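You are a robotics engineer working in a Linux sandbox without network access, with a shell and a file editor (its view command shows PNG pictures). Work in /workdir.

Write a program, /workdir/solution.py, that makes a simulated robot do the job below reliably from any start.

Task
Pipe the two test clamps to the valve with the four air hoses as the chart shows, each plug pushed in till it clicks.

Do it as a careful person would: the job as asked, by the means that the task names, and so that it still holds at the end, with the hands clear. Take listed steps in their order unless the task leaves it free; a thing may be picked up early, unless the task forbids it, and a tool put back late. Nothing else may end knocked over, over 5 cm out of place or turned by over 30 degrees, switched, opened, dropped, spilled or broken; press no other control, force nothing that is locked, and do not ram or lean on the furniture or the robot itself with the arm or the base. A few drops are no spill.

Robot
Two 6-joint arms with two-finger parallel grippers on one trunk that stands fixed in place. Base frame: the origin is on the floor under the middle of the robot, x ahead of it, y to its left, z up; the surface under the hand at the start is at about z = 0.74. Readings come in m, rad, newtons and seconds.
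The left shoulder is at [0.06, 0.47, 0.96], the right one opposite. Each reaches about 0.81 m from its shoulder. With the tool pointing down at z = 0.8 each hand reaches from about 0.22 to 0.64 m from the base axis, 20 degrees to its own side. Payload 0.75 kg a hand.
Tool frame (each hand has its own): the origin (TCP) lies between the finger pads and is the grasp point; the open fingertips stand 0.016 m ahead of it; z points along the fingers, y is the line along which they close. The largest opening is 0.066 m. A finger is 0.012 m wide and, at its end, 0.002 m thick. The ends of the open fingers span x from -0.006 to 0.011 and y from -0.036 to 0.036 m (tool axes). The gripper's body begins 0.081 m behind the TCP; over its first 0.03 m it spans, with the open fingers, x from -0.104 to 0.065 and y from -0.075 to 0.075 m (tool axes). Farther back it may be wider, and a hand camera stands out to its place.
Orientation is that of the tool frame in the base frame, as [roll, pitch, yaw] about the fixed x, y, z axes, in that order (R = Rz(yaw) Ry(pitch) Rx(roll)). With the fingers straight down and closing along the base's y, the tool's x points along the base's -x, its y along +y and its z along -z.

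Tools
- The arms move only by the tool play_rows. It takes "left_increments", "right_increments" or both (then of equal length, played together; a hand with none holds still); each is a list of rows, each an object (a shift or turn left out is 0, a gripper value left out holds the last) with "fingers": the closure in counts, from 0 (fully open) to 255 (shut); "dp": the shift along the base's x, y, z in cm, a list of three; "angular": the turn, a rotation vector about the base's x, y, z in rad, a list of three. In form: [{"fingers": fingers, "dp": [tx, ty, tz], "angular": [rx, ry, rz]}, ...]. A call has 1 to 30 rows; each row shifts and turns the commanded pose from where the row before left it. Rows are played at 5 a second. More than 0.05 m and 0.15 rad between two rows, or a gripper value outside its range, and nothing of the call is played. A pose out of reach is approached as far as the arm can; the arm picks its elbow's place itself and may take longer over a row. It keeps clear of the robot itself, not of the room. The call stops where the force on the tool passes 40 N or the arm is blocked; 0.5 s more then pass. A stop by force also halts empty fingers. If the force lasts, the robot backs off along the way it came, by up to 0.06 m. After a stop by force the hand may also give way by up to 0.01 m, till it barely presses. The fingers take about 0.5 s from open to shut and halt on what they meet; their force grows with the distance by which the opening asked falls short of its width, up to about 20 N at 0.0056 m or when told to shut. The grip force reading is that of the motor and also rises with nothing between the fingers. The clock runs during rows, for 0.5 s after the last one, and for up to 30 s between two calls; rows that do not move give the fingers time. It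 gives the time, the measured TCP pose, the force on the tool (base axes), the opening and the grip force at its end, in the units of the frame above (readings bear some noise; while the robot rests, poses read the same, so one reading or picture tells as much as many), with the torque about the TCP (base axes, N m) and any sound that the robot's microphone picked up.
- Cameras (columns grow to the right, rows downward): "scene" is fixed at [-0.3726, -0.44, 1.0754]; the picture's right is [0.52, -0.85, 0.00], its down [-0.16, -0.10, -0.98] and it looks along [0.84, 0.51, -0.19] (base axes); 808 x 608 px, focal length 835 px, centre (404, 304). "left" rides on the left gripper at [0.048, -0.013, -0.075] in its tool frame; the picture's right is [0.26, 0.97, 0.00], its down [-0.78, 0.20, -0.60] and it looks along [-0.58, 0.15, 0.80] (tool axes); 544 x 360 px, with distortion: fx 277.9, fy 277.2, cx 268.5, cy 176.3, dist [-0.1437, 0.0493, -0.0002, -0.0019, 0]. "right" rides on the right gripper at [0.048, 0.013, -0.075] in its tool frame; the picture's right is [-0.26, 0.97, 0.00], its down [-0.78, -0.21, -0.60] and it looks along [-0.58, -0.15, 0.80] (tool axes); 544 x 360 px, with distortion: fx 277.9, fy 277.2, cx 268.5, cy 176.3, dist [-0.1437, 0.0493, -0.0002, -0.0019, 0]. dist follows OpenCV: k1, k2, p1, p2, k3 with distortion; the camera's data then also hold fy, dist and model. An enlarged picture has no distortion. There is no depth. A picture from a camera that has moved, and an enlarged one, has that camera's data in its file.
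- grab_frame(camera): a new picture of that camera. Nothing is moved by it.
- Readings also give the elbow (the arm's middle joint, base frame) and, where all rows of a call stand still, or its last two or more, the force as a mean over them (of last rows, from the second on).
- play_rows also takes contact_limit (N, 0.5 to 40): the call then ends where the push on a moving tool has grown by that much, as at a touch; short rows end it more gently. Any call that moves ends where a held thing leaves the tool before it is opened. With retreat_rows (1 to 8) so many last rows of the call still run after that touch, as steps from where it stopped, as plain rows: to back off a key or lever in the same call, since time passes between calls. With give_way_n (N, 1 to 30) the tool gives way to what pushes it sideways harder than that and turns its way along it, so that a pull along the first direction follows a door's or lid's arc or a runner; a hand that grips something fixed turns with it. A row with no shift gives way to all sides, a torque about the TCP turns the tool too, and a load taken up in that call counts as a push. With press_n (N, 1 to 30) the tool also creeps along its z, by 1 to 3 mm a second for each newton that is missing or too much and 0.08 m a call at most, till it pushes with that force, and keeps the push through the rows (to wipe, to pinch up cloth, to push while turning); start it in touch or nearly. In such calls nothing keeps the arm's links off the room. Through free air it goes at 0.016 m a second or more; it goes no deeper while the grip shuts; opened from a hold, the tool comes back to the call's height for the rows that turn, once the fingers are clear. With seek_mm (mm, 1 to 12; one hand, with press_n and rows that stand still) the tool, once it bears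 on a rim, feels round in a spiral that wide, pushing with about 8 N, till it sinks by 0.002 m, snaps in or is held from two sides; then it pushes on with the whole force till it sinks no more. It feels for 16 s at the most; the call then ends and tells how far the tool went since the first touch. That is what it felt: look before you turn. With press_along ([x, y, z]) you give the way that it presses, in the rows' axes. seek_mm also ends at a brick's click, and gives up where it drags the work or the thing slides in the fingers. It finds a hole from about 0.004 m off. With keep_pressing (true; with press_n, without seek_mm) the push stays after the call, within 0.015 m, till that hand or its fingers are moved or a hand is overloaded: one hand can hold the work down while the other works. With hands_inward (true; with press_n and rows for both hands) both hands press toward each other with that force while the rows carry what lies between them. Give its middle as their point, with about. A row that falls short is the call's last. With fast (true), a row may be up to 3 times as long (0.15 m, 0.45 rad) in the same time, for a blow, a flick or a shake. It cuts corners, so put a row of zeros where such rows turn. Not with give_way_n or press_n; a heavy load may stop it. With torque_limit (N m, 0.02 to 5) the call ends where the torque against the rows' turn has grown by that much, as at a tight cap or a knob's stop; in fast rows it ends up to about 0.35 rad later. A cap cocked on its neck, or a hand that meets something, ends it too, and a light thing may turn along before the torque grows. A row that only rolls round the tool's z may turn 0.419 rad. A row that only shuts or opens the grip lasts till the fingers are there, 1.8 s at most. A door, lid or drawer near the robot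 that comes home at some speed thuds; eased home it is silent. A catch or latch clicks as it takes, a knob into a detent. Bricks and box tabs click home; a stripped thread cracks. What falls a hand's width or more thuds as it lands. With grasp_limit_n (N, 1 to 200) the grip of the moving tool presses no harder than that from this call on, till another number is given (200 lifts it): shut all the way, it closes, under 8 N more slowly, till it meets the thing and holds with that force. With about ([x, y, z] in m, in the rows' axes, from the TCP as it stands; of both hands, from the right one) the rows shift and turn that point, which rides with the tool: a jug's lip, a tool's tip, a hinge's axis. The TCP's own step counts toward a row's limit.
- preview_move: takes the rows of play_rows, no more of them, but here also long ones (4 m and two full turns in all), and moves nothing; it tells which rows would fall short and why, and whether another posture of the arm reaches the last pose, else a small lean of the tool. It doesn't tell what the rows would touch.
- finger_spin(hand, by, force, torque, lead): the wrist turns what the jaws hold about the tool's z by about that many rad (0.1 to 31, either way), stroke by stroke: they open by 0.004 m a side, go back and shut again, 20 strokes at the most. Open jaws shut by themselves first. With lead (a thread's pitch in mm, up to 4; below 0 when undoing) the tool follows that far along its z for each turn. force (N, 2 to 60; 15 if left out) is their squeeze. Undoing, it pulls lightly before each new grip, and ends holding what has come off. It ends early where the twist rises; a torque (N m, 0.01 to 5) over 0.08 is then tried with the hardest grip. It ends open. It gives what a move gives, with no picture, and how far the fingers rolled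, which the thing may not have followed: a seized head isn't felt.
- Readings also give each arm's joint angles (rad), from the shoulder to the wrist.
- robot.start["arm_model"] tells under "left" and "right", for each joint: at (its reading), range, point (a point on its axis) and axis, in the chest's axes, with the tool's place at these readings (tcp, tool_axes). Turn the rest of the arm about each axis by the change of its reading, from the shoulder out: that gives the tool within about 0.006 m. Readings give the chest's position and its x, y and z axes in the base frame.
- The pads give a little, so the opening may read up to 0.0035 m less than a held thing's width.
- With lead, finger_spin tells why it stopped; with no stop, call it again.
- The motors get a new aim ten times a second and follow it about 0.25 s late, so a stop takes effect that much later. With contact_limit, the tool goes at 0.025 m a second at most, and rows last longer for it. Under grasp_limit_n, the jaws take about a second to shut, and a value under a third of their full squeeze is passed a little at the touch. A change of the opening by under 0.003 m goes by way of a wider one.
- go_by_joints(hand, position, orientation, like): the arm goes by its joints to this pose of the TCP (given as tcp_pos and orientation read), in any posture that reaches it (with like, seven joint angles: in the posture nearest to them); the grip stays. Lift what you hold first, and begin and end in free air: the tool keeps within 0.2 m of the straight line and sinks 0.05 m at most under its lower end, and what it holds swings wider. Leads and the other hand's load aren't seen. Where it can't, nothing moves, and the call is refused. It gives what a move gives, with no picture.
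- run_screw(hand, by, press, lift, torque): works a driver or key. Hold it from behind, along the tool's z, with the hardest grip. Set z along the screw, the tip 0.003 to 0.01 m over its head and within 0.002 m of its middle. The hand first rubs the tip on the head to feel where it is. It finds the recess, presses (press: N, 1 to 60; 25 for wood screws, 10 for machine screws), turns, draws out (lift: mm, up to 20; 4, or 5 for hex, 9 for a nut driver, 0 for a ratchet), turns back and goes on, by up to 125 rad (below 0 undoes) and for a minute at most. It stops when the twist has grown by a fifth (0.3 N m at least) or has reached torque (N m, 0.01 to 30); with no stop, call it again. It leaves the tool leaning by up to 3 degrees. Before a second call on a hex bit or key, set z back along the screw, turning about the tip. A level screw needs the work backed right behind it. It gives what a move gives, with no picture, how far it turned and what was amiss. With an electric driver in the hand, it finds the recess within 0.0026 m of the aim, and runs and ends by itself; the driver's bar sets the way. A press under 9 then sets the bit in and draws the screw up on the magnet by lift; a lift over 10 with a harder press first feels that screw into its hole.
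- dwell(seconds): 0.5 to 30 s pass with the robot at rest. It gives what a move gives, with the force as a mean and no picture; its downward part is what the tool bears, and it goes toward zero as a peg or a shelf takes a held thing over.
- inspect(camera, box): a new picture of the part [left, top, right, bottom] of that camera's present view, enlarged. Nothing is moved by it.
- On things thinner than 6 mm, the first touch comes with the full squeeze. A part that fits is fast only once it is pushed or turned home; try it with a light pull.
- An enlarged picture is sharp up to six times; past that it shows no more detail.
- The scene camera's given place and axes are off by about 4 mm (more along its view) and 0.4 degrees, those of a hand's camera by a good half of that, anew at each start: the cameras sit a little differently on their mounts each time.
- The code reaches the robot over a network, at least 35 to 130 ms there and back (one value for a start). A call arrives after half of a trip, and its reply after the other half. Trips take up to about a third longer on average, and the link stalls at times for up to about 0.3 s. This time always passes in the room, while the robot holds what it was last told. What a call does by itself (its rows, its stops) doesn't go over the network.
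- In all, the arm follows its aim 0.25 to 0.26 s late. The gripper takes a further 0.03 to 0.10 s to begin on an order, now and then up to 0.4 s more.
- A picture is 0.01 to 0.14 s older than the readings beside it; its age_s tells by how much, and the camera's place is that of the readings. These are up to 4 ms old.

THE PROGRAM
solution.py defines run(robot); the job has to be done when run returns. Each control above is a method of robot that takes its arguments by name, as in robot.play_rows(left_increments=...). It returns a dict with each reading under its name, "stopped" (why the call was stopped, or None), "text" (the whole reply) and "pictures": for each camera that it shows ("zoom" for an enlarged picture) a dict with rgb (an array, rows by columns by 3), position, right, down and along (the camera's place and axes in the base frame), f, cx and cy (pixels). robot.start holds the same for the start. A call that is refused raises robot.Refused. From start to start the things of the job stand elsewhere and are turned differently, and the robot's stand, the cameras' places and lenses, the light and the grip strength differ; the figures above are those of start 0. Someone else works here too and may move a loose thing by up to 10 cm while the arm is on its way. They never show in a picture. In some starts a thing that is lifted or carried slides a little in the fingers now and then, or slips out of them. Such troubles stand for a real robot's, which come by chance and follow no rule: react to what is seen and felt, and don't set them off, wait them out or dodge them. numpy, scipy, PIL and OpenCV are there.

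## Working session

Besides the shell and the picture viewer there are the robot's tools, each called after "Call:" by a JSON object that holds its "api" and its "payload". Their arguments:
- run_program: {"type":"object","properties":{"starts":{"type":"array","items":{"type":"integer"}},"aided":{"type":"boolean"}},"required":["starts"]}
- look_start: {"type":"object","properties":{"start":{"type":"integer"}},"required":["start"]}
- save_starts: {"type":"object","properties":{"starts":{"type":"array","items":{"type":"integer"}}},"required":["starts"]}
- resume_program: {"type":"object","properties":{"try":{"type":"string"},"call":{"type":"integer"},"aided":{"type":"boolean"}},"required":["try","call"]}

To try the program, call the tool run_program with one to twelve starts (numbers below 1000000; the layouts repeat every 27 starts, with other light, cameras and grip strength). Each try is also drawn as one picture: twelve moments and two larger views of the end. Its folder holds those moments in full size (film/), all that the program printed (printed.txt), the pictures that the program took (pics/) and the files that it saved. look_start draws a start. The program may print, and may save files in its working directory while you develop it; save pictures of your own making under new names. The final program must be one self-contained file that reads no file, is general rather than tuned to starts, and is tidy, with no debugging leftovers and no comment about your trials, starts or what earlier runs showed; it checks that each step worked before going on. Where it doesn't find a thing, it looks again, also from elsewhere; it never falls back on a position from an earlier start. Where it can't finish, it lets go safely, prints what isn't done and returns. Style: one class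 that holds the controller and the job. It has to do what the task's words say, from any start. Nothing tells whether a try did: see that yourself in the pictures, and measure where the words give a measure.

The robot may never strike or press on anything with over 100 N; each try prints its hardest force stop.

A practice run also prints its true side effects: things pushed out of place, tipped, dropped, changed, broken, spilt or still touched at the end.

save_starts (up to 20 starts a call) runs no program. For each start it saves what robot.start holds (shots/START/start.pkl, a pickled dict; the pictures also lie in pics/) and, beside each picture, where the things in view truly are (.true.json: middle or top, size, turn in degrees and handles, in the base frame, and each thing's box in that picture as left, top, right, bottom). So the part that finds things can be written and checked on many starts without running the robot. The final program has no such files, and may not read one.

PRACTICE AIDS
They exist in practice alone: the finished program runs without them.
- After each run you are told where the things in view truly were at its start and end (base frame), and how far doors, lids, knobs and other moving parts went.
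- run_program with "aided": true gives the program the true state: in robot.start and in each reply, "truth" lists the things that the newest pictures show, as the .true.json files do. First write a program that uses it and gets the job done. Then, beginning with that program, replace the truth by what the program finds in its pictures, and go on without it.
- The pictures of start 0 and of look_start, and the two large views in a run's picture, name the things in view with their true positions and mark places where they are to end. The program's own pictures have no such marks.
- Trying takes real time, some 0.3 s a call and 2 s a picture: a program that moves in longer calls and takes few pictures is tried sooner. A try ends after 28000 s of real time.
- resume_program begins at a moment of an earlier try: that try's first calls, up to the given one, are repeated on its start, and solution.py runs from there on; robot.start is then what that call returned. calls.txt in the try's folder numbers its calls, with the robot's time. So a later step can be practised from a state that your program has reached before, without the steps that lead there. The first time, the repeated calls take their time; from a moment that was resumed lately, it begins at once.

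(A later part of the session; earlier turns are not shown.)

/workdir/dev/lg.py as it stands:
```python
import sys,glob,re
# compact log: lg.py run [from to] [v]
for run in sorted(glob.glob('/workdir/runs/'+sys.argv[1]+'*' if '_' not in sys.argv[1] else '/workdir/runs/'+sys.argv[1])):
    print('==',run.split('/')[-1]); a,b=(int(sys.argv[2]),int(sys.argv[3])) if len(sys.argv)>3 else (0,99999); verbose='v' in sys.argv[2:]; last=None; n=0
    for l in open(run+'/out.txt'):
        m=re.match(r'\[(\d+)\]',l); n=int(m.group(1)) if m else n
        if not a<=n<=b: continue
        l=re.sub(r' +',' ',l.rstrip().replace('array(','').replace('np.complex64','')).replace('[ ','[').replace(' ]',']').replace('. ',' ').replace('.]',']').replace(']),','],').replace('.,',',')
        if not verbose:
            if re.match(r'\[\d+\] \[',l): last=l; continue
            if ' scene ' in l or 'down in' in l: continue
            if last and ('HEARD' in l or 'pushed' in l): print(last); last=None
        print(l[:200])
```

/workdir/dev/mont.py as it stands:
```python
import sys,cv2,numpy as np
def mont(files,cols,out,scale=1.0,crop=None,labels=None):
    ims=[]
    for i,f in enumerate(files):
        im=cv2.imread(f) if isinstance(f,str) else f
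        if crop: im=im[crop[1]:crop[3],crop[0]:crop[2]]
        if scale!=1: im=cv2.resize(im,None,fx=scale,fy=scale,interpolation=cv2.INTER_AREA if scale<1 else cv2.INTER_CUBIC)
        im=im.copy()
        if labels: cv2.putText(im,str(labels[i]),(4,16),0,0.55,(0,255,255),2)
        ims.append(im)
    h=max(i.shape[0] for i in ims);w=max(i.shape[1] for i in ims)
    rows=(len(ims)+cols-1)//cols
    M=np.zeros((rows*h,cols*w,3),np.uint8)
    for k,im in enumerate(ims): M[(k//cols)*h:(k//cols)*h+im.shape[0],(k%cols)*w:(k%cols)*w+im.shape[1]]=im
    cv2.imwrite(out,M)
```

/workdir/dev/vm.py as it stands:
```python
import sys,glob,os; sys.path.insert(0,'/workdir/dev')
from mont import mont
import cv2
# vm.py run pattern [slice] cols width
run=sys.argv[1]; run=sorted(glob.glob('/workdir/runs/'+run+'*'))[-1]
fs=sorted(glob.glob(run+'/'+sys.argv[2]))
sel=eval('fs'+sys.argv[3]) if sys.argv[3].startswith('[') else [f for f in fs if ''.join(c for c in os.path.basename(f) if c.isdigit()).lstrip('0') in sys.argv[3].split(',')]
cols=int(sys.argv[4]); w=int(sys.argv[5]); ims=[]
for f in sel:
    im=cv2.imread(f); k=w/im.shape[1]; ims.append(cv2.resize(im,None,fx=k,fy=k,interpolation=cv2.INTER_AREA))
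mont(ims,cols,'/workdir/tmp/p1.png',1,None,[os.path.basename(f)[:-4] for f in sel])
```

Call:
{"api": "run_program", "payload": {"starts": [81,79,80,74,61,62,63,64,69,71,76,78], "aided": true}}

```text
start 81: the program ran to its end; ended at 637 s after 507 calls; force stops 0; side effects: none; picture: runs/060_start81/film.png
truly, at the start (base frame, m): blue air hose middle [0.446, 0.097, 0.746]; blue hose plug middle [0.424, 0.334, 0.747], turned 7.0 degrees; blue hose plug middle [0.475, -0.139, 0.747], turned -176.0 degrees; black air hose middle [0.389, -0.011, 0.743]; black hose plug middle [0.372, 0.224, 0.747], turned -2.0 degrees; black hose plug middle [0.449, -0.241, 0.747], turned -166.0 degrees; green air hose middle [0.428, 0.107, 0.745]; green hose plug middle [0.441, 0.345, 0.747], turned 5.0 degrees; green hose plug middle [0.394, -0.128, 0.748], turned 166.0 degrees; red air hose middle [0.3, -0.129, 0.743]; red hose plug middle [0.281, 0.108, 0.747], turned 6.0 degrees; red hose plug middle [0.329, -0.366, 0.747], turned -174.0 degrees
truly, at the end (base frame, m): blue air hose middle [0.351, 0.176, 0.76]; blue hose plug middle [0.471, 0.085, 0.78], turned -90.0 degrees; blue hose plug middle [0.471, 0.266, 0.78], turned -91.0 degrees; black air hose middle [0.349, 0.12, 0.761]; black hose plug middle [0.47, 0.035, 0.779], turned -90.0 degrees; black hose plug middle [0.471, 0.205, 0.78], turned -90.0 degrees; green air hose middle [0.356, -0.129, 0.765]; green hose plug middle [0.471, -0.245, 0.78], turned -90.0 degrees; green hose plug middle [0.471, -0.015, 0.78], turned -90.0 degrees; red air hose middle [0.348, -0.123, 0.76]; red hose plug middle [0.471, -0.185, 0.78], turned -90.0 degrees; red hose plug middle [0.471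, -0.065, 0.78], turned -90.0 degrees
All eight plugs have clicked in.
fitted 8

start 79: the program ran to its end; ended at 1078 s after 802 calls; force stops 0; side effects: none; picture: runs/060_start79/film.png
truly, at the start (base frame, m): blue air hose middle [0.33, 0.041, 0.752]; blue hose plug middle [0.246, 0.26, 0.747], turned -153.0 degrees; blue hose plug middle [0.361, -0.193, 0.748], turned 3.0 degrees; black air hose middle [0.299, -0.137, 0.743]; black hose plug middle [0.327, 0.099, 0.747], turned -5.0 degrees; black hose plug middle [0.282, -0.375, 0.747], turned 175.0 degrees; green air hose middle [0.378, 0.075, 0.743]; green hose plug middle [0.347, 0.311, 0.747], turned 8.0 degrees; green hose plug middle [0.421, -0.159, 0.747], turned -172.0 degrees; red air hose middle [0.205, -0.015, 0.743]; red hose plug middle [0.207, 0.224, 0.747], turned 1.0 degrees; red hose plug middle [0.214, -0.252, 0.747], turned -179.0 degrees
truly, at the end (base frame, m): blue air hose middle [0.301, 0.125, 0.761]; blue hose plug middle [0.421, 0.035, 0.78], turned -90.0 degrees; blue hose plug middle [0.421, 0.215, 0.78], turned -90.0 degrees; black air hose middle [0.302, 0.056, 0.759]; black hose plug middle [0.421, -0.015, 0.78], turned -89.0 degrees; black hose plug middle [0.421, 0.156, 0.78], turned -92.0 degrees; green air hose middle [0.307, -0.177, 0.757]; green hose plug middle [0.421, -0.065, 0.78], turned -90.0 degrees; green hose plug middle [0.421, -0.295, 0.78], turned -91.0 degrees; red air hose middle [0.297, -0.174, 0.762]; red hose plug middle [0.421, -0.115, 0.78], turned -90.0 degrees; red hose plug middle [0.421, -0.235, 0.78], turned -90.0 degrees
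All eight plugs have clicked in.
fitted 8

start 80: the program ran to its end; ended at 912 s after 745 calls; force stops 1, the hardest at 50 N; side effects: none; picture: runs/060_start80/film.png
truly, at the start (base frame, m): blue air hose middle [0.417, 0.08, 0.749]; blue hose plug middle [0.454, 0.315, 0.747], turned -7.0 degrees; blue hose plug middle [0.362, -0.148, 0.749], turned 151.0 degrees; black air hose middle [0.428, -0.096, 0.747]; black hose plug middle [0.316, 0.108, 0.748], turned 46.0 degrees; black hose plug middle [0.466, -0.326, 0.747], turned 175.0 degrees; green air hose middle [0.408, -0.005, 0.748]; green hose plug middle [0.404, 0.232, 0.747], turned -176.0 degrees; green hose plug middle [0.419, -0.242, 0.747], turned 11.0 degrees; red air hose middle [0.29, -0.03, 0.743]; red hose plug middle [0.294, 0.208, 0.747], turned 1.0 degrees; red hose plug middle [0.298, -0.268, 0.747], turned -180.0 degrees
truly, at the end (base frame, m): blue air hose middle [0.356, 0.098, 0.768]; blue hose plug middle [0.47, 0.035, 0.78], turned 91.0 degrees; blue hose plug middle [0.469, 0.214, 0.78], turned 91.0 degrees; black air hose middle [0.351, 0.071, 0.76]; black hose plug middle [0.471, -0.015, 0.78], turned -90.0 degrees; black hose plug middle [0.471, 0.155, 0.78], turned -91.0 degrees; green air hose middle [0.355, -0.18, 0.771]; green hose plug middle [0.471, -0.295, 0.78], turned -90.0 degrees; green hose plug middle [0.471, -0.065, 0.78], turned -90.0 degrees; red air hose middle [0.348, -0.179, 0.76]; red hose plug middle [0.471, -0.235, 0.779], turned -89.0 degrees; red hose plug middle [0.471, -0.115, 0.78], turned -90.0 degrees
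Setback: the right arm was stopped: stopped in row 14 (right hand): the force on the tool passed its limit at 50 N (the readings are from after the stop); the commanded pose is now the measured one.
Setback: the right arm fell short.
Setback: the right fingers do not hold what they should.
All eight plugs have clicked in.
fitted 8

start 74: the program ran to its end; ended at 750 s after 586 calls; force stops 0; side effects: none; picture: runs/060_start74/film.png
truly, at the start (base frame, m): blue air hose middle [0.468, 0.041, 0.743]; blue hose plug middle [0.474, 0.279, 0.747], turned 0.0 degrees; blue hose plug middle [0.473, -0.197, 0.747], turned 180.0 degrees; black air hose middle [0.511, -0.128, 0.743]; black hose plug middle [0.508, 0.11, 0.747], turned 2.0 degrees; black hose plug middle [0.525, -0.366, 0.747], turned -178.0 degrees; green air hose middle [0.383, 0.128, 0.743]; green hose plug middle [0.424, 0.363, 0.747], turned -8.0 degrees; green hose plug middle [0.354, -0.108, 0.747], turned 172.0 degrees; red air hose middle [0.376, -0.121, 0.743]; red hose plug middle [0.393, 0.116, 0.747], turned -3.0 degrees; red hose plug middle [0.37, -0.359, 0.747], turned 177.0 degrees
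truly, at the end (base frame, m): blue air hose middle [0.401, 0.175, 0.761]; blue hose plug middle [0.521, 0.085, 0.78], turned -90.0 degrees; blue hose plug middle [0.521, 0.265, 0.78], turned -90.0 degrees; black air hose middle [0.4, 0.117, 0.759]; black hose plug middle [0.521, 0.035, 0.779], turned -90.0 degrees; black hose plug middle [0.521, 0.205, 0.78], turned -90.0 degrees; green air hose middle [0.405, -0.129, 0.766]; green hose plug middle [0.521, -0.245, 0.78], turned -90.0 degrees; green hose plug middle [0.521, -0.015, 0.78], turned -89.0 degrees; red air hose middle [0.398, -0.129, 0.76]; red hose plug middle [0.521, -0.185, 0.78], turned -89.0 degrees; red hose plug middle [0.521, -0.065, 0.78], turned -90.0 degrees
All eight plugs have clicked in.
fitted 8

start 61: the program ran to its end; ended at 625 s after 520 calls; force stops 0; side effects: none; picture: runs/060_start61/film.png
truly, at the start (base frame, m): blue air hose middle [0.5, 0.005, 0.745]; blue hose plug middle [0.462, 0.24, 0.747], turned 14.0 degrees; blue hose plug middle [0.525, -0.232, 0.747], turned -180.0 degrees; black air hose middle [0.468, -0.044, 0.743]; black hose plug middle [0.533, 0.183, 0.747], turned -16.0 degrees; black hose plug middle [0.44, -0.279, 0.747], turned 176.0 degrees; green air hose middle [0.449, 0.12, 0.745]; green hose plug middle [0.45, 0.356, 0.747], turned 0.0 degrees; green hose plug middle [0.499, -0.109, 0.748], turned -160.0 degrees; red air hose middle [0.345, -0.097, 0.743]; red hose plug middle [0.391, 0.137, 0.747], turned -10.0 degrees; red hose plug middle [0.31, -0.332, 0.747], turned 170.0 degrees
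truly, at the end (base frame, m): blue air hose middle [0.401, 0.225, 0.76]; blue hose plug middle [0.521, 0.135, 0.78], turned -90.0 degrees; blue hose plug middle [0.521, 0.315, 0.78], turned -91.0 degrees; black air hose middle [0.4, 0.169, 0.762]; black hose plug middle [0.521, 0.085, 0.78], turned -90.0 degrees; black hose plug middle [0.521, 0.255, 0.78], turned -90.0 degrees; green air hose middle [0.407, -0.079, 0.759]; green hose plug middle [0.521, -0.195, 0.78], turned -90.0 degrees; green hose plug middle [0.521, 0.035, 0.78], turned -89.0 degrees; red air hose middle [0.398, -0.074, 0.761]; red hose plug middle [0.521, -0.135, 0.78], turned -89.0 degrees; red hose plug middle [0.521, -0.015, 0.78], turned -90.0 degrees
All eight plugs have clicked in.
fitted 8

start 62: the program ran to its end; ended at 612 s after 517 calls; force stops 0; side effects: none; picture: runs/060_start62/film.png
truly, at the start (base frame, m): blue air hose middle [0.408, 0.084, 0.743]; blue hose plug middle [0.4, 0.32, 0.747], turned 0.0 degrees; blue hose plug middle [0.455, -0.148, 0.747], turned -167.0 degrees; black air hose middle [0.398, -0.149, 0.743]; black hose plug middle [0.372, 0.086, 0.747], turned 4.0 degrees; green air hose middle [0.354, -0.058, 0.743]; green hose plug middle [0.345, 0.179, 0.747], turned 4.0 degrees; green hose plug middle [0.374, -0.296, 0.747], turned -177.0 degrees; red air hose middle [0.292, -0.113, 0.743]; red hose plug middle [0.265, 0.124, 0.747], turned 8.0 degrees; red hose plug middle [0.329, -0.348, 0.747], turned -172.0 degrees
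truly, at the end (base frame, m): blue air hose middle [0.35, 0.174, 0.763]; blue hose plug middle [0.471, 0.085, 0.78], turned -90.0 degrees; blue hose plug middle [0.471, 0.265, 0.78], turned -90.0 degrees; black air hose middle [0.35, 0.12, 0.759]; black hose plug middle [0.471, 0.035, 0.78], turned -90.0 degrees; black hose plug middle [0.47, 0.205, 0.779], turned -91.0 degrees; green air hose middle [0.356, -0.129, 0.766]; green hose plug middle [0.471, -0.245, 0.78], turned -90.0 degrees; green hose plug middle [0.471, -0.015, 0.78], turned -90.0 degrees; red air hose middle [0.348, -0.123, 0.76]; red hose plug middle [0.471, -0.185, 0.78], turned -90.0 degrees; red hose plug middle [0.471, -0.065, 0.78], turned -91.0 degrees
All eight plugs have clicked in.
fitted 8

start 63: the program ran to its end; ended at 786 s after 622 calls; force stops 2, the hardest at 44 N; side effects: none; picture: runs/060_start63/film.png
truly, at the start (base frame, m): blue air hose middle [0.48, 0.019, 0.746]; blue hose plug middle [0.486, 0.257, 0.747], turned 1.0 degrees; blue hose plug middle [0.483, -0.219, 0.747], turned 178.0 degrees; black air hose middle [0.37, 0.085, 0.743]; black hose plug middle [0.335, 0.32, 0.747], turned 10.0 degrees; black hose plug middle [0.417, -0.149, 0.747], turned -170.0 degrees; green air hose middle [0.458, 0.093, 0.743]; green hose plug middle [0.431, 0.329, 0.747], turned 5.0 degrees; green hose plug middle [0.516, -0.137, 0.747], turned -164.0 degrees; red air hose middle [0.348, 0.012, 0.743]; red hose plug middle [0.329, 0.249, 0.747], turned 6.0 degrees; red hose plug middle [0.377, -0.225, 0.747], turned -174.0 degrees
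truly, at the end (base frame, m): blue air hose middle [0.4, 0.23, 0.761]; blue hose plug middle [0.521, 0.135, 0.78], turned -90.0 degrees; blue hose plug middle [0.521, 0.315, 0.78], turned -90.0 degrees; black air hose middle [0.409, 0.194, 0.762]; black hose plug middle [0.521, 0.085, 0.78], turned -90.0 degrees; black hose plug middle [0.519, 0.255, 0.78], turned -91.0 degrees; green air hose middle [0.406, -0.078, 0.766]; green hose plug middle [0.521, -0.195, 0.78], turned -90.0 degrees; green hose plug middle [0.521, 0.034, 0.78], turned -88.0 degrees; red air hose middle [0.403, -0.098, 0.759]; red hose plug middle [0.519, -0.136, 0.78], turned -88.0 degrees; red hose plug middle [0.521, -0.015, 0.78], turned -90.0 degrees
Setback: the left arm was stopped: stopped in row 15 (left hand): the force on the tool passed its limit at 40 N (the readings are from after the stop); the commanded pose is now the measured one.
Setback: the right arm was stopped: stopped in row 10 (right hand): the force on the tool passed its limit at 44 N (the readings are from after the stop); the commanded pose is now the measured one.
All eight plugs have clicked in.
fitted 8

start 64: the program ran to its end; ended at 673 s after 537 calls; force stops 0; side effects: none; picture: runs/060_start64/film.png
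truly, at the start (base frame, m): blue air hose middle [0.419, 0.118, 0.745]; blue hose plug middle [0.454, 0.354, 0.747], turned -6.0 degrees; blue hose plug middle [0.361, -0.111, 0.748], turned 154.0 degrees; black air hose middle [0.411, -0.016, 0.743]; black hose plug middle [0.386, 0.22, 0.747], turned 5.0 degrees; black hose plug middle [0.452, -0.25, 0.747], turned -174.0 degrees; green air hose middle [0.356, 0.138, 0.745]; green hose plug middle [0.412, 0.369, 0.747], turned -14.0 degrees; green hose plug middle [0.306, -0.095, 0.748], turned 164.0 degrees; red air hose middle [0.32, -0.061, 0.743]; red hose plug middle [0.283, 0.174, 0.747], turned 10.0 degrees; red hose plug middle [0.368, -0.295, 0.747], turned -170.0 degrees
truly, at the end (base frame, m): blue air hose middle [0.35, 0.176, 0.762]; blue hose plug middle [0.471, 0.085, 0.78], turned -89.0 degrees; blue hose plug middle [0.471, 0.265, 0.78], turned -91.0 degrees; black air hose middle [0.349, 0.119, 0.762]; black hose plug middle [0.471, 0.035, 0.78], turned -90.0 degrees; black hose plug middle [0.471, 0.205, 0.779], turned -90.0 degrees; green air hose middle [0.355, -0.128, 0.766]; green hose plug middle [0.471, -0.245, 0.78], turned -91.0 degrees; green hose plug middle [0.471, -0.015, 0.779], turned -90.0 degrees; red air hose middle [0.348, -0.123, 0.76]; red hose plug middle [0.471, -0.185, 0.78], turned -89.0 degrees; red hose plug middle [0.471, -0.065, 0.78], turned -90.0 degrees
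All eight plugs have clicked in.
fitted 8

start 69: the program ran to its end; ended at 659 s after 542 calls; force stops 0; side effects: none; picture: runs/060_start69/film.png
truly, at the start (base frame, m): blue air hose middle [0.363, 0.103, 0.743]; blue hose plug middle [0.365, 0.34, 0.747], turned -6.0 degrees; blue hose plug middle [0.383, -0.133, 0.747], turned 179.0 degrees; black air hose middle [0.341, -0.007, 0.747]; black hose plug middle [0.417, 0.219, 0.747], turned 159.0 degrees; black hose plug middle [0.262, -0.232, 0.749], turned -17.0 degrees; green air hose middle [0.325, 0.211, 0.747]; green hose plug middle [0.309, 0.448, 0.747], turned 3.0 degrees; green hose plug middle [0.364, -0.023, 0.748], turned -174.0 degrees; red air hose middle [0.26, -0.007, 0.746]; red hose plug middle [0.221, 0.225, 0.747], turned 6.0 degrees; red hose plug middle [0.357, -0.221, 0.748], turned -148.0 degrees; hose chart middle [0.739, 0.042, 0.873], turned -109.0 degrees
truly, at the end (base frame, m): blue air hose middle [0.3, 0.223, 0.763]; blue hose plug middle [0.421, 0.135, 0.78], turned -90.0 degrees; blue hose plug middle [0.421, 0.315, 0.78], turned -90.0 degrees; black air hose middle [0.3, 0.17, 0.76]; black hose plug middle [0.421, 0.085, 0.78], turned -89.0 degrees; black hose plug middle [0.421, 0.255, 0.78], turned -91.0 degrees; green air hose middle [0.306, -0.081, 0.762]; green hose plug middle [0.421, -0.195, 0.78], turned 90.0 degrees; green hose plug middle [0.421, 0.035, 0.78], turned 91.0 degrees; red air hose middle [0.297, -0.073, 0.762]; red hose plug middle [0.421, -0.135, 0.78], turned -90.0 degrees; red hose plug middle [0.421, -0.015, 0.78], turned -90.0 degrees
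All eight plugs have clicked in.
fitted 8

start 71: the program ran to its end; ended at 800 s after 678 calls; force stops 0; side effects: none; picture: runs/060_start71/film.png
truly, at the start (base frame, m): blue air hose middle [0.487, 0.109, 0.743]; blue hose plug middle [0.538, 0.341, 0.747], turned -12.0 degrees; blue hose plug middle [0.447, -0.126, 0.747], turned 169.0 degrees; black air hose middle [0.503, -0.138, 0.743]; black hose plug middle [0.517, 0.1, 0.747], turned -2.0 degrees; green air hose middle [0.367, 0.114, 0.743]; green hose plug middle [0.384, 0.351, 0.747], turned -2.0 degrees; green hose plug middle [0.363, -0.124, 0.747], turned 177.0 degrees; red air hose middle [0.309, 0.008, 0.743]; red hose plug middle [0.31, 0.246, 0.747], turned 1.0 degrees; red hose plug middle [0.318, -0.23, 0.747], turned -179.0 degrees
truly, at the end (base frame, m): blue air hose middle [0.401, 0.176, 0.761]; blue hose plug middle [0.521, 0.085, 0.78], turned -89.0 degrees; blue hose plug middle [0.521, 0.265, 0.78], turned -91.0 degrees; black air hose middle [0.4, 0.119, 0.762]; black hose plug middle [0.521, 0.035, 0.78], turned -90.0 degrees; black hose plug middle [0.521, 0.205, 0.78], turned -90.0 degrees; green air hose middle [0.405, -0.131, 0.769]; green hose plug middle [0.521, -0.245, 0.78], turned 90.0 degrees; green hose plug middle [0.521, -0.015, 0.78], turned 91.0 degrees; red air hose middle [0.398, -0.127, 0.76]; red hose plug middle [0.521, -0.185, 0.78], turned -89.0 degrees; red hose plug middle [0.521, -0.065, 0.78], turned -90.0 degrees
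All eight plugs have clicked in.
fitted 8

start 76: the program ran to its end; ended at 594 s after 453 calls; force stops 1, the hardest at 40 N; side effects: rig green b is still touched; picture: runs/060_start76/film.png
truly, at the start (base frame, m): blue air hose middle [0.385, 0.158, 0.743]; blue hose plug middle [0.415, 0.394, 0.747], turned -6.0 degrees; blue hose plug middle [0.365, -0.079, 0.747], turned 174.0 degrees; black air hose middle [0.301, -0.026, 0.743]; black hose plug middle [0.305, 0.212, 0.747], turned 1.0 degrees; black hose plug middle [0.309, -0.264, 0.747], turned -180.0 degrees; green air hose middle [0.231, 0.088, 0.743]; green hose plug middle [0.227, 0.325, 0.747], turned -2.0 degrees; green hose plug middle [0.253, -0.149, 0.747], turned 179.0 degrees; red air hose middle [0.208, -0.065, 0.745]; red hose plug middle [0.261, 0.163, 0.748], turned -21.0 degrees; red hose plug middle [0.231, -0.296, 0.747], turned -164.0 degrees
truly, at the end (base frame, m): blue air hose middle [0.311, 0.193, 0.764]; blue hose plug middle [0.42, 0.315, 0.78], turned -89.0 degrees; blue hose plug middle [0.42, 0.135, 0.779], turned -89.0 degrees; black air hose middle [0.3, 0.174, 0.757]; black hose plug middle [0.421, 0.085, 0.779], turned -90.0 degrees; black hose plug middle [0.421, 0.255, 0.78], turned -91.0 degrees; green hose plug middle [0.169, -0.014, 0.053], turned -2.0 degrees; red air hose middle [0.361, 0.286, 0.772]; red hose plug middle [0.334, 0.053, 0.755], turned 144.0 degrees; hose chart middle [0.771, 0.053, 0.873], turned -91.0 degrees
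Setback: the red hose offers no hold.
Setback: the right fingers do not hold what they should.
Setback: the right fingers do not hold what they should.
Setback: the right fingers do not hold what they should.
Setback: the right arm was stopped: stopped in row 1 (right hand): the force on the tool passed its limit at 40 N (the readings are from after the stop); the commanded pose is now the measured one.
Traceback (most recent call last):
  File "/workdir/dev/tracer.py", line 147, in main
    script(C) if script else C.work()
                             ~~~~~~^^
  File "/workdir/prog.py", line 1167, in work
    self.pipe()
    ~~~~~~~~~^^
  File "/workdir/prog.py", line 1161, in pipe
    self.recover()
    ~~~~~~~~~~~~^^
  File "/workdir/dev/tracer.py", line 126, in recover
    if s._setbacks>=CAP: raise SystemError('cap')
                         ^^^^^^^^^^^^^^^^^^^^^^^^
SystemError: cap

start 78: the program ran to its end; ended at 935 s after 701 calls; force stops 0; side effects: none; picture: runs/060_start78/film.png
truly, at the start (base frame, m): blue air hose middle [0.497, 0.027, 0.743]; blue hose plug middle [0.482, 0.265, 0.747], turned 5.0 degrees; blue hose plug middle [0.522, -0.21, 0.747], turned -175.0 degrees; black air hose middle [0.4, -0.009, 0.743]; black hose plug middle [0.398, 0.228, 0.747], turned -5.0 degrees; black hose plug middle [0.435, -0.244, 0.747], turned -172.0 degrees; green air hose middle [0.457, 0.085, 0.743]; green hose plug middle [0.444, 0.322, 0.747], turned 5.0 degrees; green hose plug middle [0.497, -0.149, 0.747], turned -168.0 degrees; red air hose middle [0.347, 0.021, 0.743]; red hose plug middle [0.354, 0.259, 0.747], turned 0.0 degrees; red hose plug middle [0.352, -0.217, 0.747], turned 180.0 degrees
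truly, at the end (base frame, m): blue air hose middle [0.401, 0.224, 0.76]; blue hose plug middle [0.521, 0.135, 0.78], turned -90.0 degrees; blue hose plug middle [0.521, 0.315, 0.78], turned -90.0 degrees; black air hose middle [0.4, 0.17, 0.762]; black hose plug middle [0.521, 0.085, 0.779], turned -90.0 degrees; black hose plug middle [0.521, 0.255, 0.78], turned -90.0 degrees; green air hose middle [0.406, -0.078, 0.772]; green hose plug middle [0.521, -0.195, 0.78], turned -90.0 degrees; green hose plug middle [0.521, 0.035, 0.78], turned -89.0 degrees; red air hose middle [0.398, -0.074, 0.76]; red hose plug middle [0.52, -0.135, 0.78], turned -89.0 degrees; red hose plug middle [0.521, -0.014, 0.78], turned -91.0 degrees
Setback: the right fingers do not hold what they should.
Setback: the right fingers do not hold what they should.
All eight plugs have clicked in.
fitted 8
```

```bash
cd /workdir; python3 dev/sm.py 060
```

```text
060_start61 38:A1 (16,-5) 105:SILLSHUT (16,-6) 162:A2 (14,-1) 223:BELTOPEN (17,1) 279:B2 (16,8) 344:BELTSHUT (16,2) 400:B1 (12,-6) 466:SILLOPEN (13,-2) END fitted 8 t 624.9 real 1048
060_start62 38:B2 (14,0) 104:BELTSHUT ? (14,1) 158:B1 (13,1) 226:SILLOPEN (14,2) 280:A2 (12,-6) 344:BELTOPEN (16,1) 400:A1 (15,-1) 463:SILLSHUT (16,-1) END fitted 8 t 611.3 real 1041
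060_start63 38:B2 (13,-2) 103:BELTSHUT (12,-2) 157:B1 (13,1) 222:SILLOPEN (15,0) 274:~blue HANGS !left arm was stopped: stopped in row 15 (left hand): the force o 309:A1 (17,-2) 379:SILLSHUT (16,-3) 434:~green 473:A2 !right arm was stopped: stopped in row 10 (right hand): the force 503:A2 (14,-2) 568:BELTOPEN (14,-3) END fitted 8 t 786.1 real 1206
060_start64 38:~green 73:B2 (14,-1) 139:BELTSHUT (15,-4) 192:A2 (14,2) 255:BELTOPEN (16,-3) 309:A1 (14,-1) 372:SILLSHUT (12,0) 423:B1 (11,-3) 486:SILLOPEN (12,-3) END fitted 8 t 672.7 real 1088
060_start69 38:~green 72:A2 (15,-2) 134:BELTOPEN (17,-2) 190:B2 (15,-2) 253:BELTSHUT (14,2) 305:B1 (16,-2) 370:SILLOPEN (15,-3) 423:A1 (15,-3) 489:SILLSHUT (15,-6) END fitted 8 t 659.1 real 1133
060_start71 38:~black 72:B2 (14,6) 135:BELTSHUT FAIL(3,-3) (14,-2) 212:~green 247:~blue 280:A1 (15,-3) 347:SILLSHUT (16,-1) 402:A2 (15,2) 471:BELTOPEN (15,-3) 527:~black 559:B1 (14,2) 625:SILLOPEN (13,-2) END fitted 8 t 799.8 real 1316
060_start74 38:~black 71:B2 (15,1) 139:BELTSHUT (14,-2) 196:~green 229:B1 (13,-8) 294:SILLOPEN (16,-2) 346:A1 (14,3) 411:SILLSHUT (15,-2) 462:A2 (16,-4) 531:BELTOPEN (15,-3) END fitted 8 t 748.8 real 1192
060_start76 38:B1 (14,-2) 101:SILLOPEN (13,-3) 153:A1 <thud, thud, thud> HANGS HANGS (16,1) 244:SILLSHUT (15,2) 296:~red !red hose offers no hold') 302:~red HANGS 348:~red !right fingers do not hold what they should') 377:~red !right fingers do not hold what they should') 404:~red ? !right fingers do not hold what they should') 434:~red !right arm was stopped: stopped in row 1 (right hand): the force  if s._setbacks>=CAP: raise SystemError('cap') SystemError: cap
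060_start78 38:A1 (16,0) 103:SILLSHUT (17,-3) 158:B1 (16,3) 224:SILLOPEN (14,-7) 275:B2 (14,4) 342:BELTSHUT (15,1) 396:~green 431:A2 HANGS (13,2) 506:~green !right fingers do not hold what they should') 529:~green !right fingers do not hold what they should') 558:~green 589:~green <thud> 618:~green 647:BELTOPEN (16,-3) END fitted 8 t 934.7 real 1434
060_start79 38:~red HANGS 83:~black 115:~green 152:B1 HANGS HANGS HANGS HANGS (16,1) 255:SILLOPEN (15,-2) 308:A2 (15,1) 376:BELTOPEN (16,-3) 427:B2 (15,1) 493:BELTSHUT (15,-3) 543:~blue 577:~blue 611:~blue 648:~blue 683:A1 (16,0) 748:SILLSHUT (17,-1) END fitted 8 t 1077.2 real 1721
060_start80 38:B2 (14,1) 103:BELTSHUT FAIL(3,-6) (15,1) 174:~black 206:~blue 238:B1 FAIL(4,1) (10,1) 320:SILLOPEN (13,-3) 369:A1 (12,0) 433:SILLSHUT (13,-5) 482:~green !right arm was stopped: stopped in row 14 (right hand): the force 514:~green 549:A2 (16,3) 613:~green !right arm fell short') 638:~green !right fingers do not hold what they should') 664:~green 694:BELTOPEN (15,-4) END fitted 8 t 912.2 real 1448
060_start81 38:B2 (15,-2) 107:BELTSHUT (14,-1) 157:A1 (14,-2) 223:SILLSHUT ? (15,-1) 278:A2 (9,-3) 339:BELTOPEN (13,-1) 390:B1 (15,-3) 455:SILLOPEN (14,-4) END fitted 8 t 636.1 real 1070
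```

```bash
cd /workdir; python3 dev/lg.py 060_start76 148 200 | cut -c1-180; python3 dev/vm.py 060_start76 'v*top.png' '[0:6]' 2 700
```

```text
== 060_start76
[153] under green {'red'}
[153] ATTEMPT plug_in ['blue', 'A1']
[153] take left 0.0075 [-70.8 -136.8 17 -96 25 0] cost 0.0
[158] close [-67.9 -135.4 17 -96.4 25 0] open 25 cost 0.0
[171] taken err [2 -1.4 2.9 -0.1 0 0] gap 13.3 grip 29.9
[173] OFF left [37.6 0.2 4.9 7.3 0.5 5.1] at [-30 455 500 -88 42 0] sag [-0.1 -2.7 2.7 -1.3 -1.8 -1.2]
[177] shot laid [('blue', -237, 526, 8, 124), ('blue', -81, 86, 54, -87), ('black', -13, 27, 40, 0), ('black', -14, 197, 39, -1), ('green', -260, 263, 7, 106), ('green', -181, -207
[181] HEARD heard: thud, thud, thud
[182] HANGS
[184] OFF left [35.6 1.7 8.1 6 1.5 5.4] at [-30 455 500 -88 42 0] sag [0.1 -0.6 0.1 -0.1 -0.5 0]
[188] shot laid [('blue', -246, 514, 8, 124), ('blue', -82, 75, 45, -86), ('black', -13, 27, 40, 0), ('black', -14, 197, 39, -1), ('green', -265, -72, -687, 88), ('red', -160, 159,
[194] HANGS
[196] OFF left [28.2 5.2 3.2 6.7 0.9 6.8] at [-30 455 500 -88 42 0] sag [-0.2 -0.3 -0.9 0.3 -0.3 0.4]
[200] shot laid [('blue', -36, 540, 8, 84), ('blue', -77, 73, 45, -85), ('black', -13, 27, 40, 0), ('black', -14, 197, 39, -1), ('green', -265, -72, -687, 88), ('red', -161, 159, 8
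```

View /workdir/tmp/p1.png

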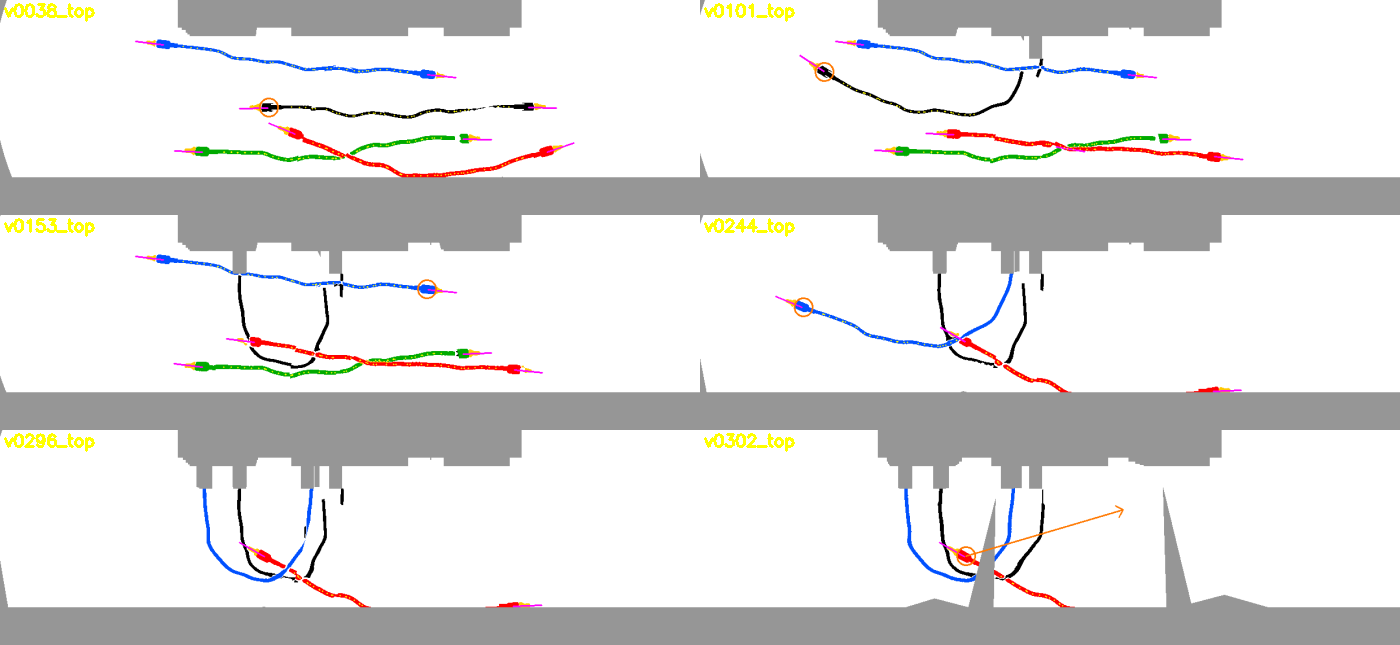

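```bash
cd /workdir; python3 dev/vm.py 060_start76 'v*scene.jpg' '[0:3]' 3 460; ls runs/060_start76/film; grep -n "^17[0-9] \|^18[0-2] " runs/060_start76/calls.txt | tr '\n' ';'
```

```text
00_0s.png
01_25s.png
02_69s.png
03_95s.png
04_117s.png
05_147s.png
06_210s.png
07_263s.png
08_323s.png
09_398s.png
10_529s.png
11_594s.png
170:170 225.2 s play_rows;171:171 226.2 s play_rows;172:172 232.9 s play_rows;173:173 235.7 s play_rows;174:174 239.2 s dwell;175:175 245.8 s play_rows;176:176 247.2 s play_rows;177:177 247.3 s grab_frame;178:178 253.1 s play_rows;179:179 253.2 s inspect;180:180 253.2 s inspect;181:181 254.8 s play_rows;182:182 254.9 s inspect;
```

View /workdir/tmp/p1.png

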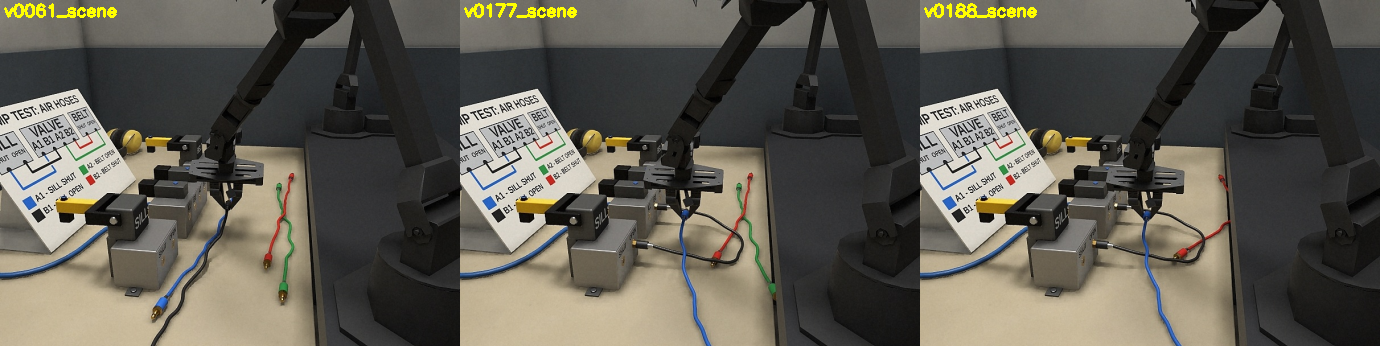

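```bash
cd /workdir; python3 dev/lg.py 060_start76 300 460 | cut -c1-170 | grep -v "under\|HEARD"; python3 dev/vm.py 060_start76 'v*top.png' '[6:10]' 2 700; cp tmp/p1.png tmp/p2.png;  python3 dev/vm.py 060_start76 'v*scene.jpg' '[-1:]' 1 700
```

```text
== 060_start76
[302] ATTEMPT shift ['red']
[302] end [-163 152 7.5]
[302] tow plan left r 0.0075 [-162.9 148.2 18.9 60 25 10] open 25 cost 0.44 -> [-80 -130 22.9 -65 25 0] 0.2
[302] take left 0.0075 [-162.9 148.2 18.9 60 25 10] cost 0.44
[306] close [-160.9 150.3 18.9 61.4 25 10] open 25 cost 0.44
[318] taken err [0.9 -2.1 3.5 0.1 -0.1 -0.1] gap 13.7 grip 30.0
[325] HANGS
[331] shot laid [('blue', -15, 257, 40, 1), ('blue', -15, 77, 40, 1), ('black', -13, 27, 40, 1), ('black', -14, 197, 40, -1), ('green', -265, -72, -687, 88), ('red', -74,
[337] tail fine
[337] let go left [-84.3 -3.7 35.4 -84.9 25.4 -0.3] gap 13.7
[340] ROUND t 458 fitted 4
[348] ATTEMPT shift ['red']
[348] end [-94 -16 7.5]
[348] tow plan right r 0.0075 [-94.6 -21.6 17.1 -96 -20 0] open 25 cost 0.0 -> [-80 -130 21.1 -65 -20 0] 1.3
[348] take right 0.0075 [-94.6 -21.6 17.1 -96 -20 0] cost 0.0
[352] close [-91.9 -6.5 17.1 -96.3 -20 0] open 25 cost 0.0
[354] close [-94 -10.1 17.1 -91.5 -20 0] open 25 cost 0.0
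[367] RECOVER RuntimeError('the right fingers do not hold what they should')
[367] let go right [-94.1 -6.5 17.9 -91.4 -20.4 0.3] gap 10.0
[370] ROUND t 496 fitted 4
[377] ATTEMPT shift ['red']
[377] end [-97 8 7.5]
[377] tow plan right r 0.0075 [-97.6 2.4 17.1 -96 -20 0] open 25 cost 0.0 -> [-80 -130 21.1 -65 -20 0] 0.9
[377] take right 0.0075 [-97.6 2.4 17.1 -96 -20 0] cost 0.0
[381] close [-96.9 -7 17.1 -96 -20 0] open 25 cost 0.0
[394] RECOVER RuntimeError('the right fingers do not hold what they should')
[394] let go right [-94 -3.2 17.9 -96.1 -20.7 0.4] gap 10.0
[397] ROUND t 525 fitted 4
[404] ATTEMPT shift ['red']
[404] end [-98 15 7.5]
[404] tow plan right r 0.0075 [-98.2 12.8 17 84 25 0] open 25 cost 0.0 -> [-80 -130 21 115 25 0] 1.5
[404] take right 0.0075 [-98.2 12.8 17 84 25 0] cost 0.0
[409] close NONE
[411] close [-91.4 19.9 17 72.5 25 0] open 20 cost 6.0
[423] RECOVER RuntimeError('the right fingers do not hold what they should')
[423] let go right [-91.5 22.3 20.6 72.4 25.2 -0.2] gap 10.4
[426] ROUND t 561 fitted 4
[434] ATTEMPT shift ['red']
[434] end [-100 -12 7.5]
[434] tow plan right r 0.0075 [-100.2 -17.6 17.1 -92 -20 0] open 25 cost 0.0 -> [-80 -130 21.1 -65 -20 0] 1.9
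[434] take right 0.0075 [-100.2 -17.6 17.1 -92 -20 0] cost 0.0
[438] close [-98.1 -5.8 17.1 -90.6 -20 0] open 25 cost 0.0
[450] STOPPED stopped in row 1 (right hand): the force on the tool passed its limit at 40 N (the readings are from after the stop); the commanded pose is now the measured
[450] RECOVER RuntimeError('the right arm was stopped: stopped in row 1 (right hand): the force on the tool passed its limit at 40 N (the readings are from after the stop
[450] let go right [-97.7 -0.4 17.7 -90.6 -20.9 0] gap 17.4
[453] Traceback (most recent call last):
 File "/workdir/dev/tracer.py", line 147, in main
 script(C) if script else C.work()
 ~~~~~~^^
 File "/workdir/prog.py", line 1167, in work
 self.pipe()
 ~~~~~~~~~^^
 File "/workdir/prog.py", line 1161, in pipe
 self.recover()
 ~~~~~~~~~~~~^^
 File "/workdir/dev/tracer.py", line 126, in recover
 if s._setbacks>=CAP: raise SystemError('cap')
 ^^^^^^^^^^^^^^^^^^^^^^^^
SystemError: cap
```

View /workdir/tmp/p2.png

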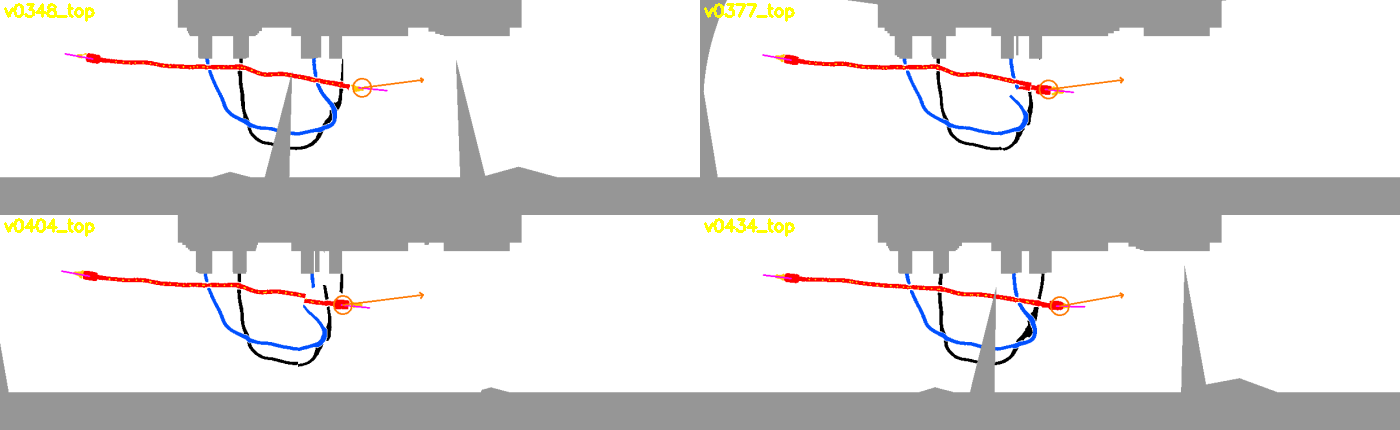

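```bash
cd /workdir; python3 dev/vm.py 060_start78 'v*top.png' '[6:14]' 2 700; cp tmp/p1.png tmp/p2.png; python3 dev/vm.py 060_start80 'v*top.png' '[8:14]' 2 700; python3 dev/lg.py 060_start80 480 700 | cut -c1-150 | grep -v "under\|HEARD\|held\|push\| end \|ROUND\|take "
```

```text
== 060_start80
[482] ATTEMPT shift ['green']
[482] tow plan right r 0.0075 [-175.1 148.2 17 76 25 0] open 20 cost 3.0 -> [-120 -50 21 115 25 0] 5.1
[487] close [-172.7 155.9 17 85.9 25 0] open 20 cost 3.0
[500] taken err [1 3.3 3.9 -0.2 0.6 0.1] gap 13.4 grip 32.9
[501] STOPPED stopped in row 14 (right hand): the force on the tool passed its limit at 50 N (the readings are from after the stop); the commanded pos
[501] RECOVER RuntimeError('the right arm was stopped: stopped in row 14 (right hand): the force on the tool passed its limit at 50 N (the readings ar
[503] let go right [-170.8 155.5 23.7 85.8 24.8 -0.3] gap 13.4
[514] ATTEMPT shift ['green']
[514] tow plan right r 0.0075 [-170.1 145.2 17 76 25 0] open 20 cost 3.0 -> [-120 -150 21 115 25 0] 3.8
[519] close [-162.1 152.4 17 74.6 25 0] open 20 cost 3.0
[531] taken err [2 -0.3 2.2 -0.3 0.2 0] gap 13.7 grip 32.6
[538] tail fine
[538] let go right [-119.6 -151.5 22.8 115.2 24.4 -0.1] gap 13.7
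[549] ATTEMPT plug_in ['green', 'A2']
[553] close [-120.4 -163.5 17 -74 25 0] open 25 cost 0.0
[565] taken err [0.8 4 4.3 0.3 -0.2 0.5] gap 13.7 grip 32.6
[572] shot laid [('blue', -21, 77, 41, -179), ('blue', -23, 256, 41, -179), ('black', -20, 27, 41, 0), ('black', -21, 197, 41, -1), ('green', -26, -48
[578] tail fine
[600] [12.7 0.5 -0.1 -0.3 -0.3 -0.2] F [-16.6 -2.2 0.3] gap 13.7 tip [10.5 0.5 1 1]
[603] [16.2 0.2 -0.7 -0.5 0.1 -0] F [2.9 0.9 -1.7] gap 13.7 tip [14.5 0.5 1 1]
[603] let go right [-19.1 -25.7 51.9 -0.5 30.9 -0] gap 13.7
[613] ATTEMPT shift ['green']
[613] tow plan right r 0.0033 [-240.3 -44.3 16 328 0 0] open 16 cost 1.0 -> [-140 -170 20 90 0 0] 0.6
[617] close [-238.6 -30.8 16 349.3 0 0] open 16 cost 1.0
[619] close [-239.1 -30.8 16 350.8 0 0] open 16 cost 1.0
[628] TEXT right hand out of reach, approached as far as the arm can: row 1 (row 1: the arm would meet the robot's body; short by 0.003 m and 0.0 rad)
[628] JOINTS [0.168, 0.005, 0.0, 1.134, 0.574, 1.787, 1.878] [1.166, 0.632, 0.0, 1.714, -0.086, 0.799, 1.278]
[628] RECOVER RuntimeError('the right arm fell short')
[628] let go right [-238.6 -29.8 19.8 -9.4 0.3 0.2] gap 16.6
[638] ATTEMPT shift ['green']
[638] tow plan right r 0.0033 [-196.3 -40 16 2.7 0 0] open 16 cost 1.0 -> [-140 -110 20 90 0 0] 0.8
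[642] close [-196.4 -27.2 16 10.9 0 0] open 16 cost 1.0
[654] RECOVER RuntimeError('the right fingers do not hold what they should')
[654] let go right [-195 -26.8 16.9 11.1 0.3 0.4] gap 2.4
[664] ATTEMPT shift ['green']
[664] tow plan right r 0.0033 [-240.3 -43.6 16 329.7 0 0] open 16 cost 1.0 -> [-140 -170 20 90 0 0] 0.7
[668] close [-238.6 -31.8 16 348.1 0 0] open 16 cost 1.0
[670] close [-239 -31.5 16 350 0 0] open 16 cost 1.0
[682] taken err [0.1 -1.1 1 -359.9 -0.1 -0.1] gap 3.8 grip 33.3
[684] let go right [-132.1 -170.3 23.4 89.7 -0.3 -1.6] gap 3.8
[694] ATTEMPT plug_in ['green', 'BELT OPEN']
[698] close [-229.9 -384.9 17 -96 25 0] open 25 cost 0.0
```

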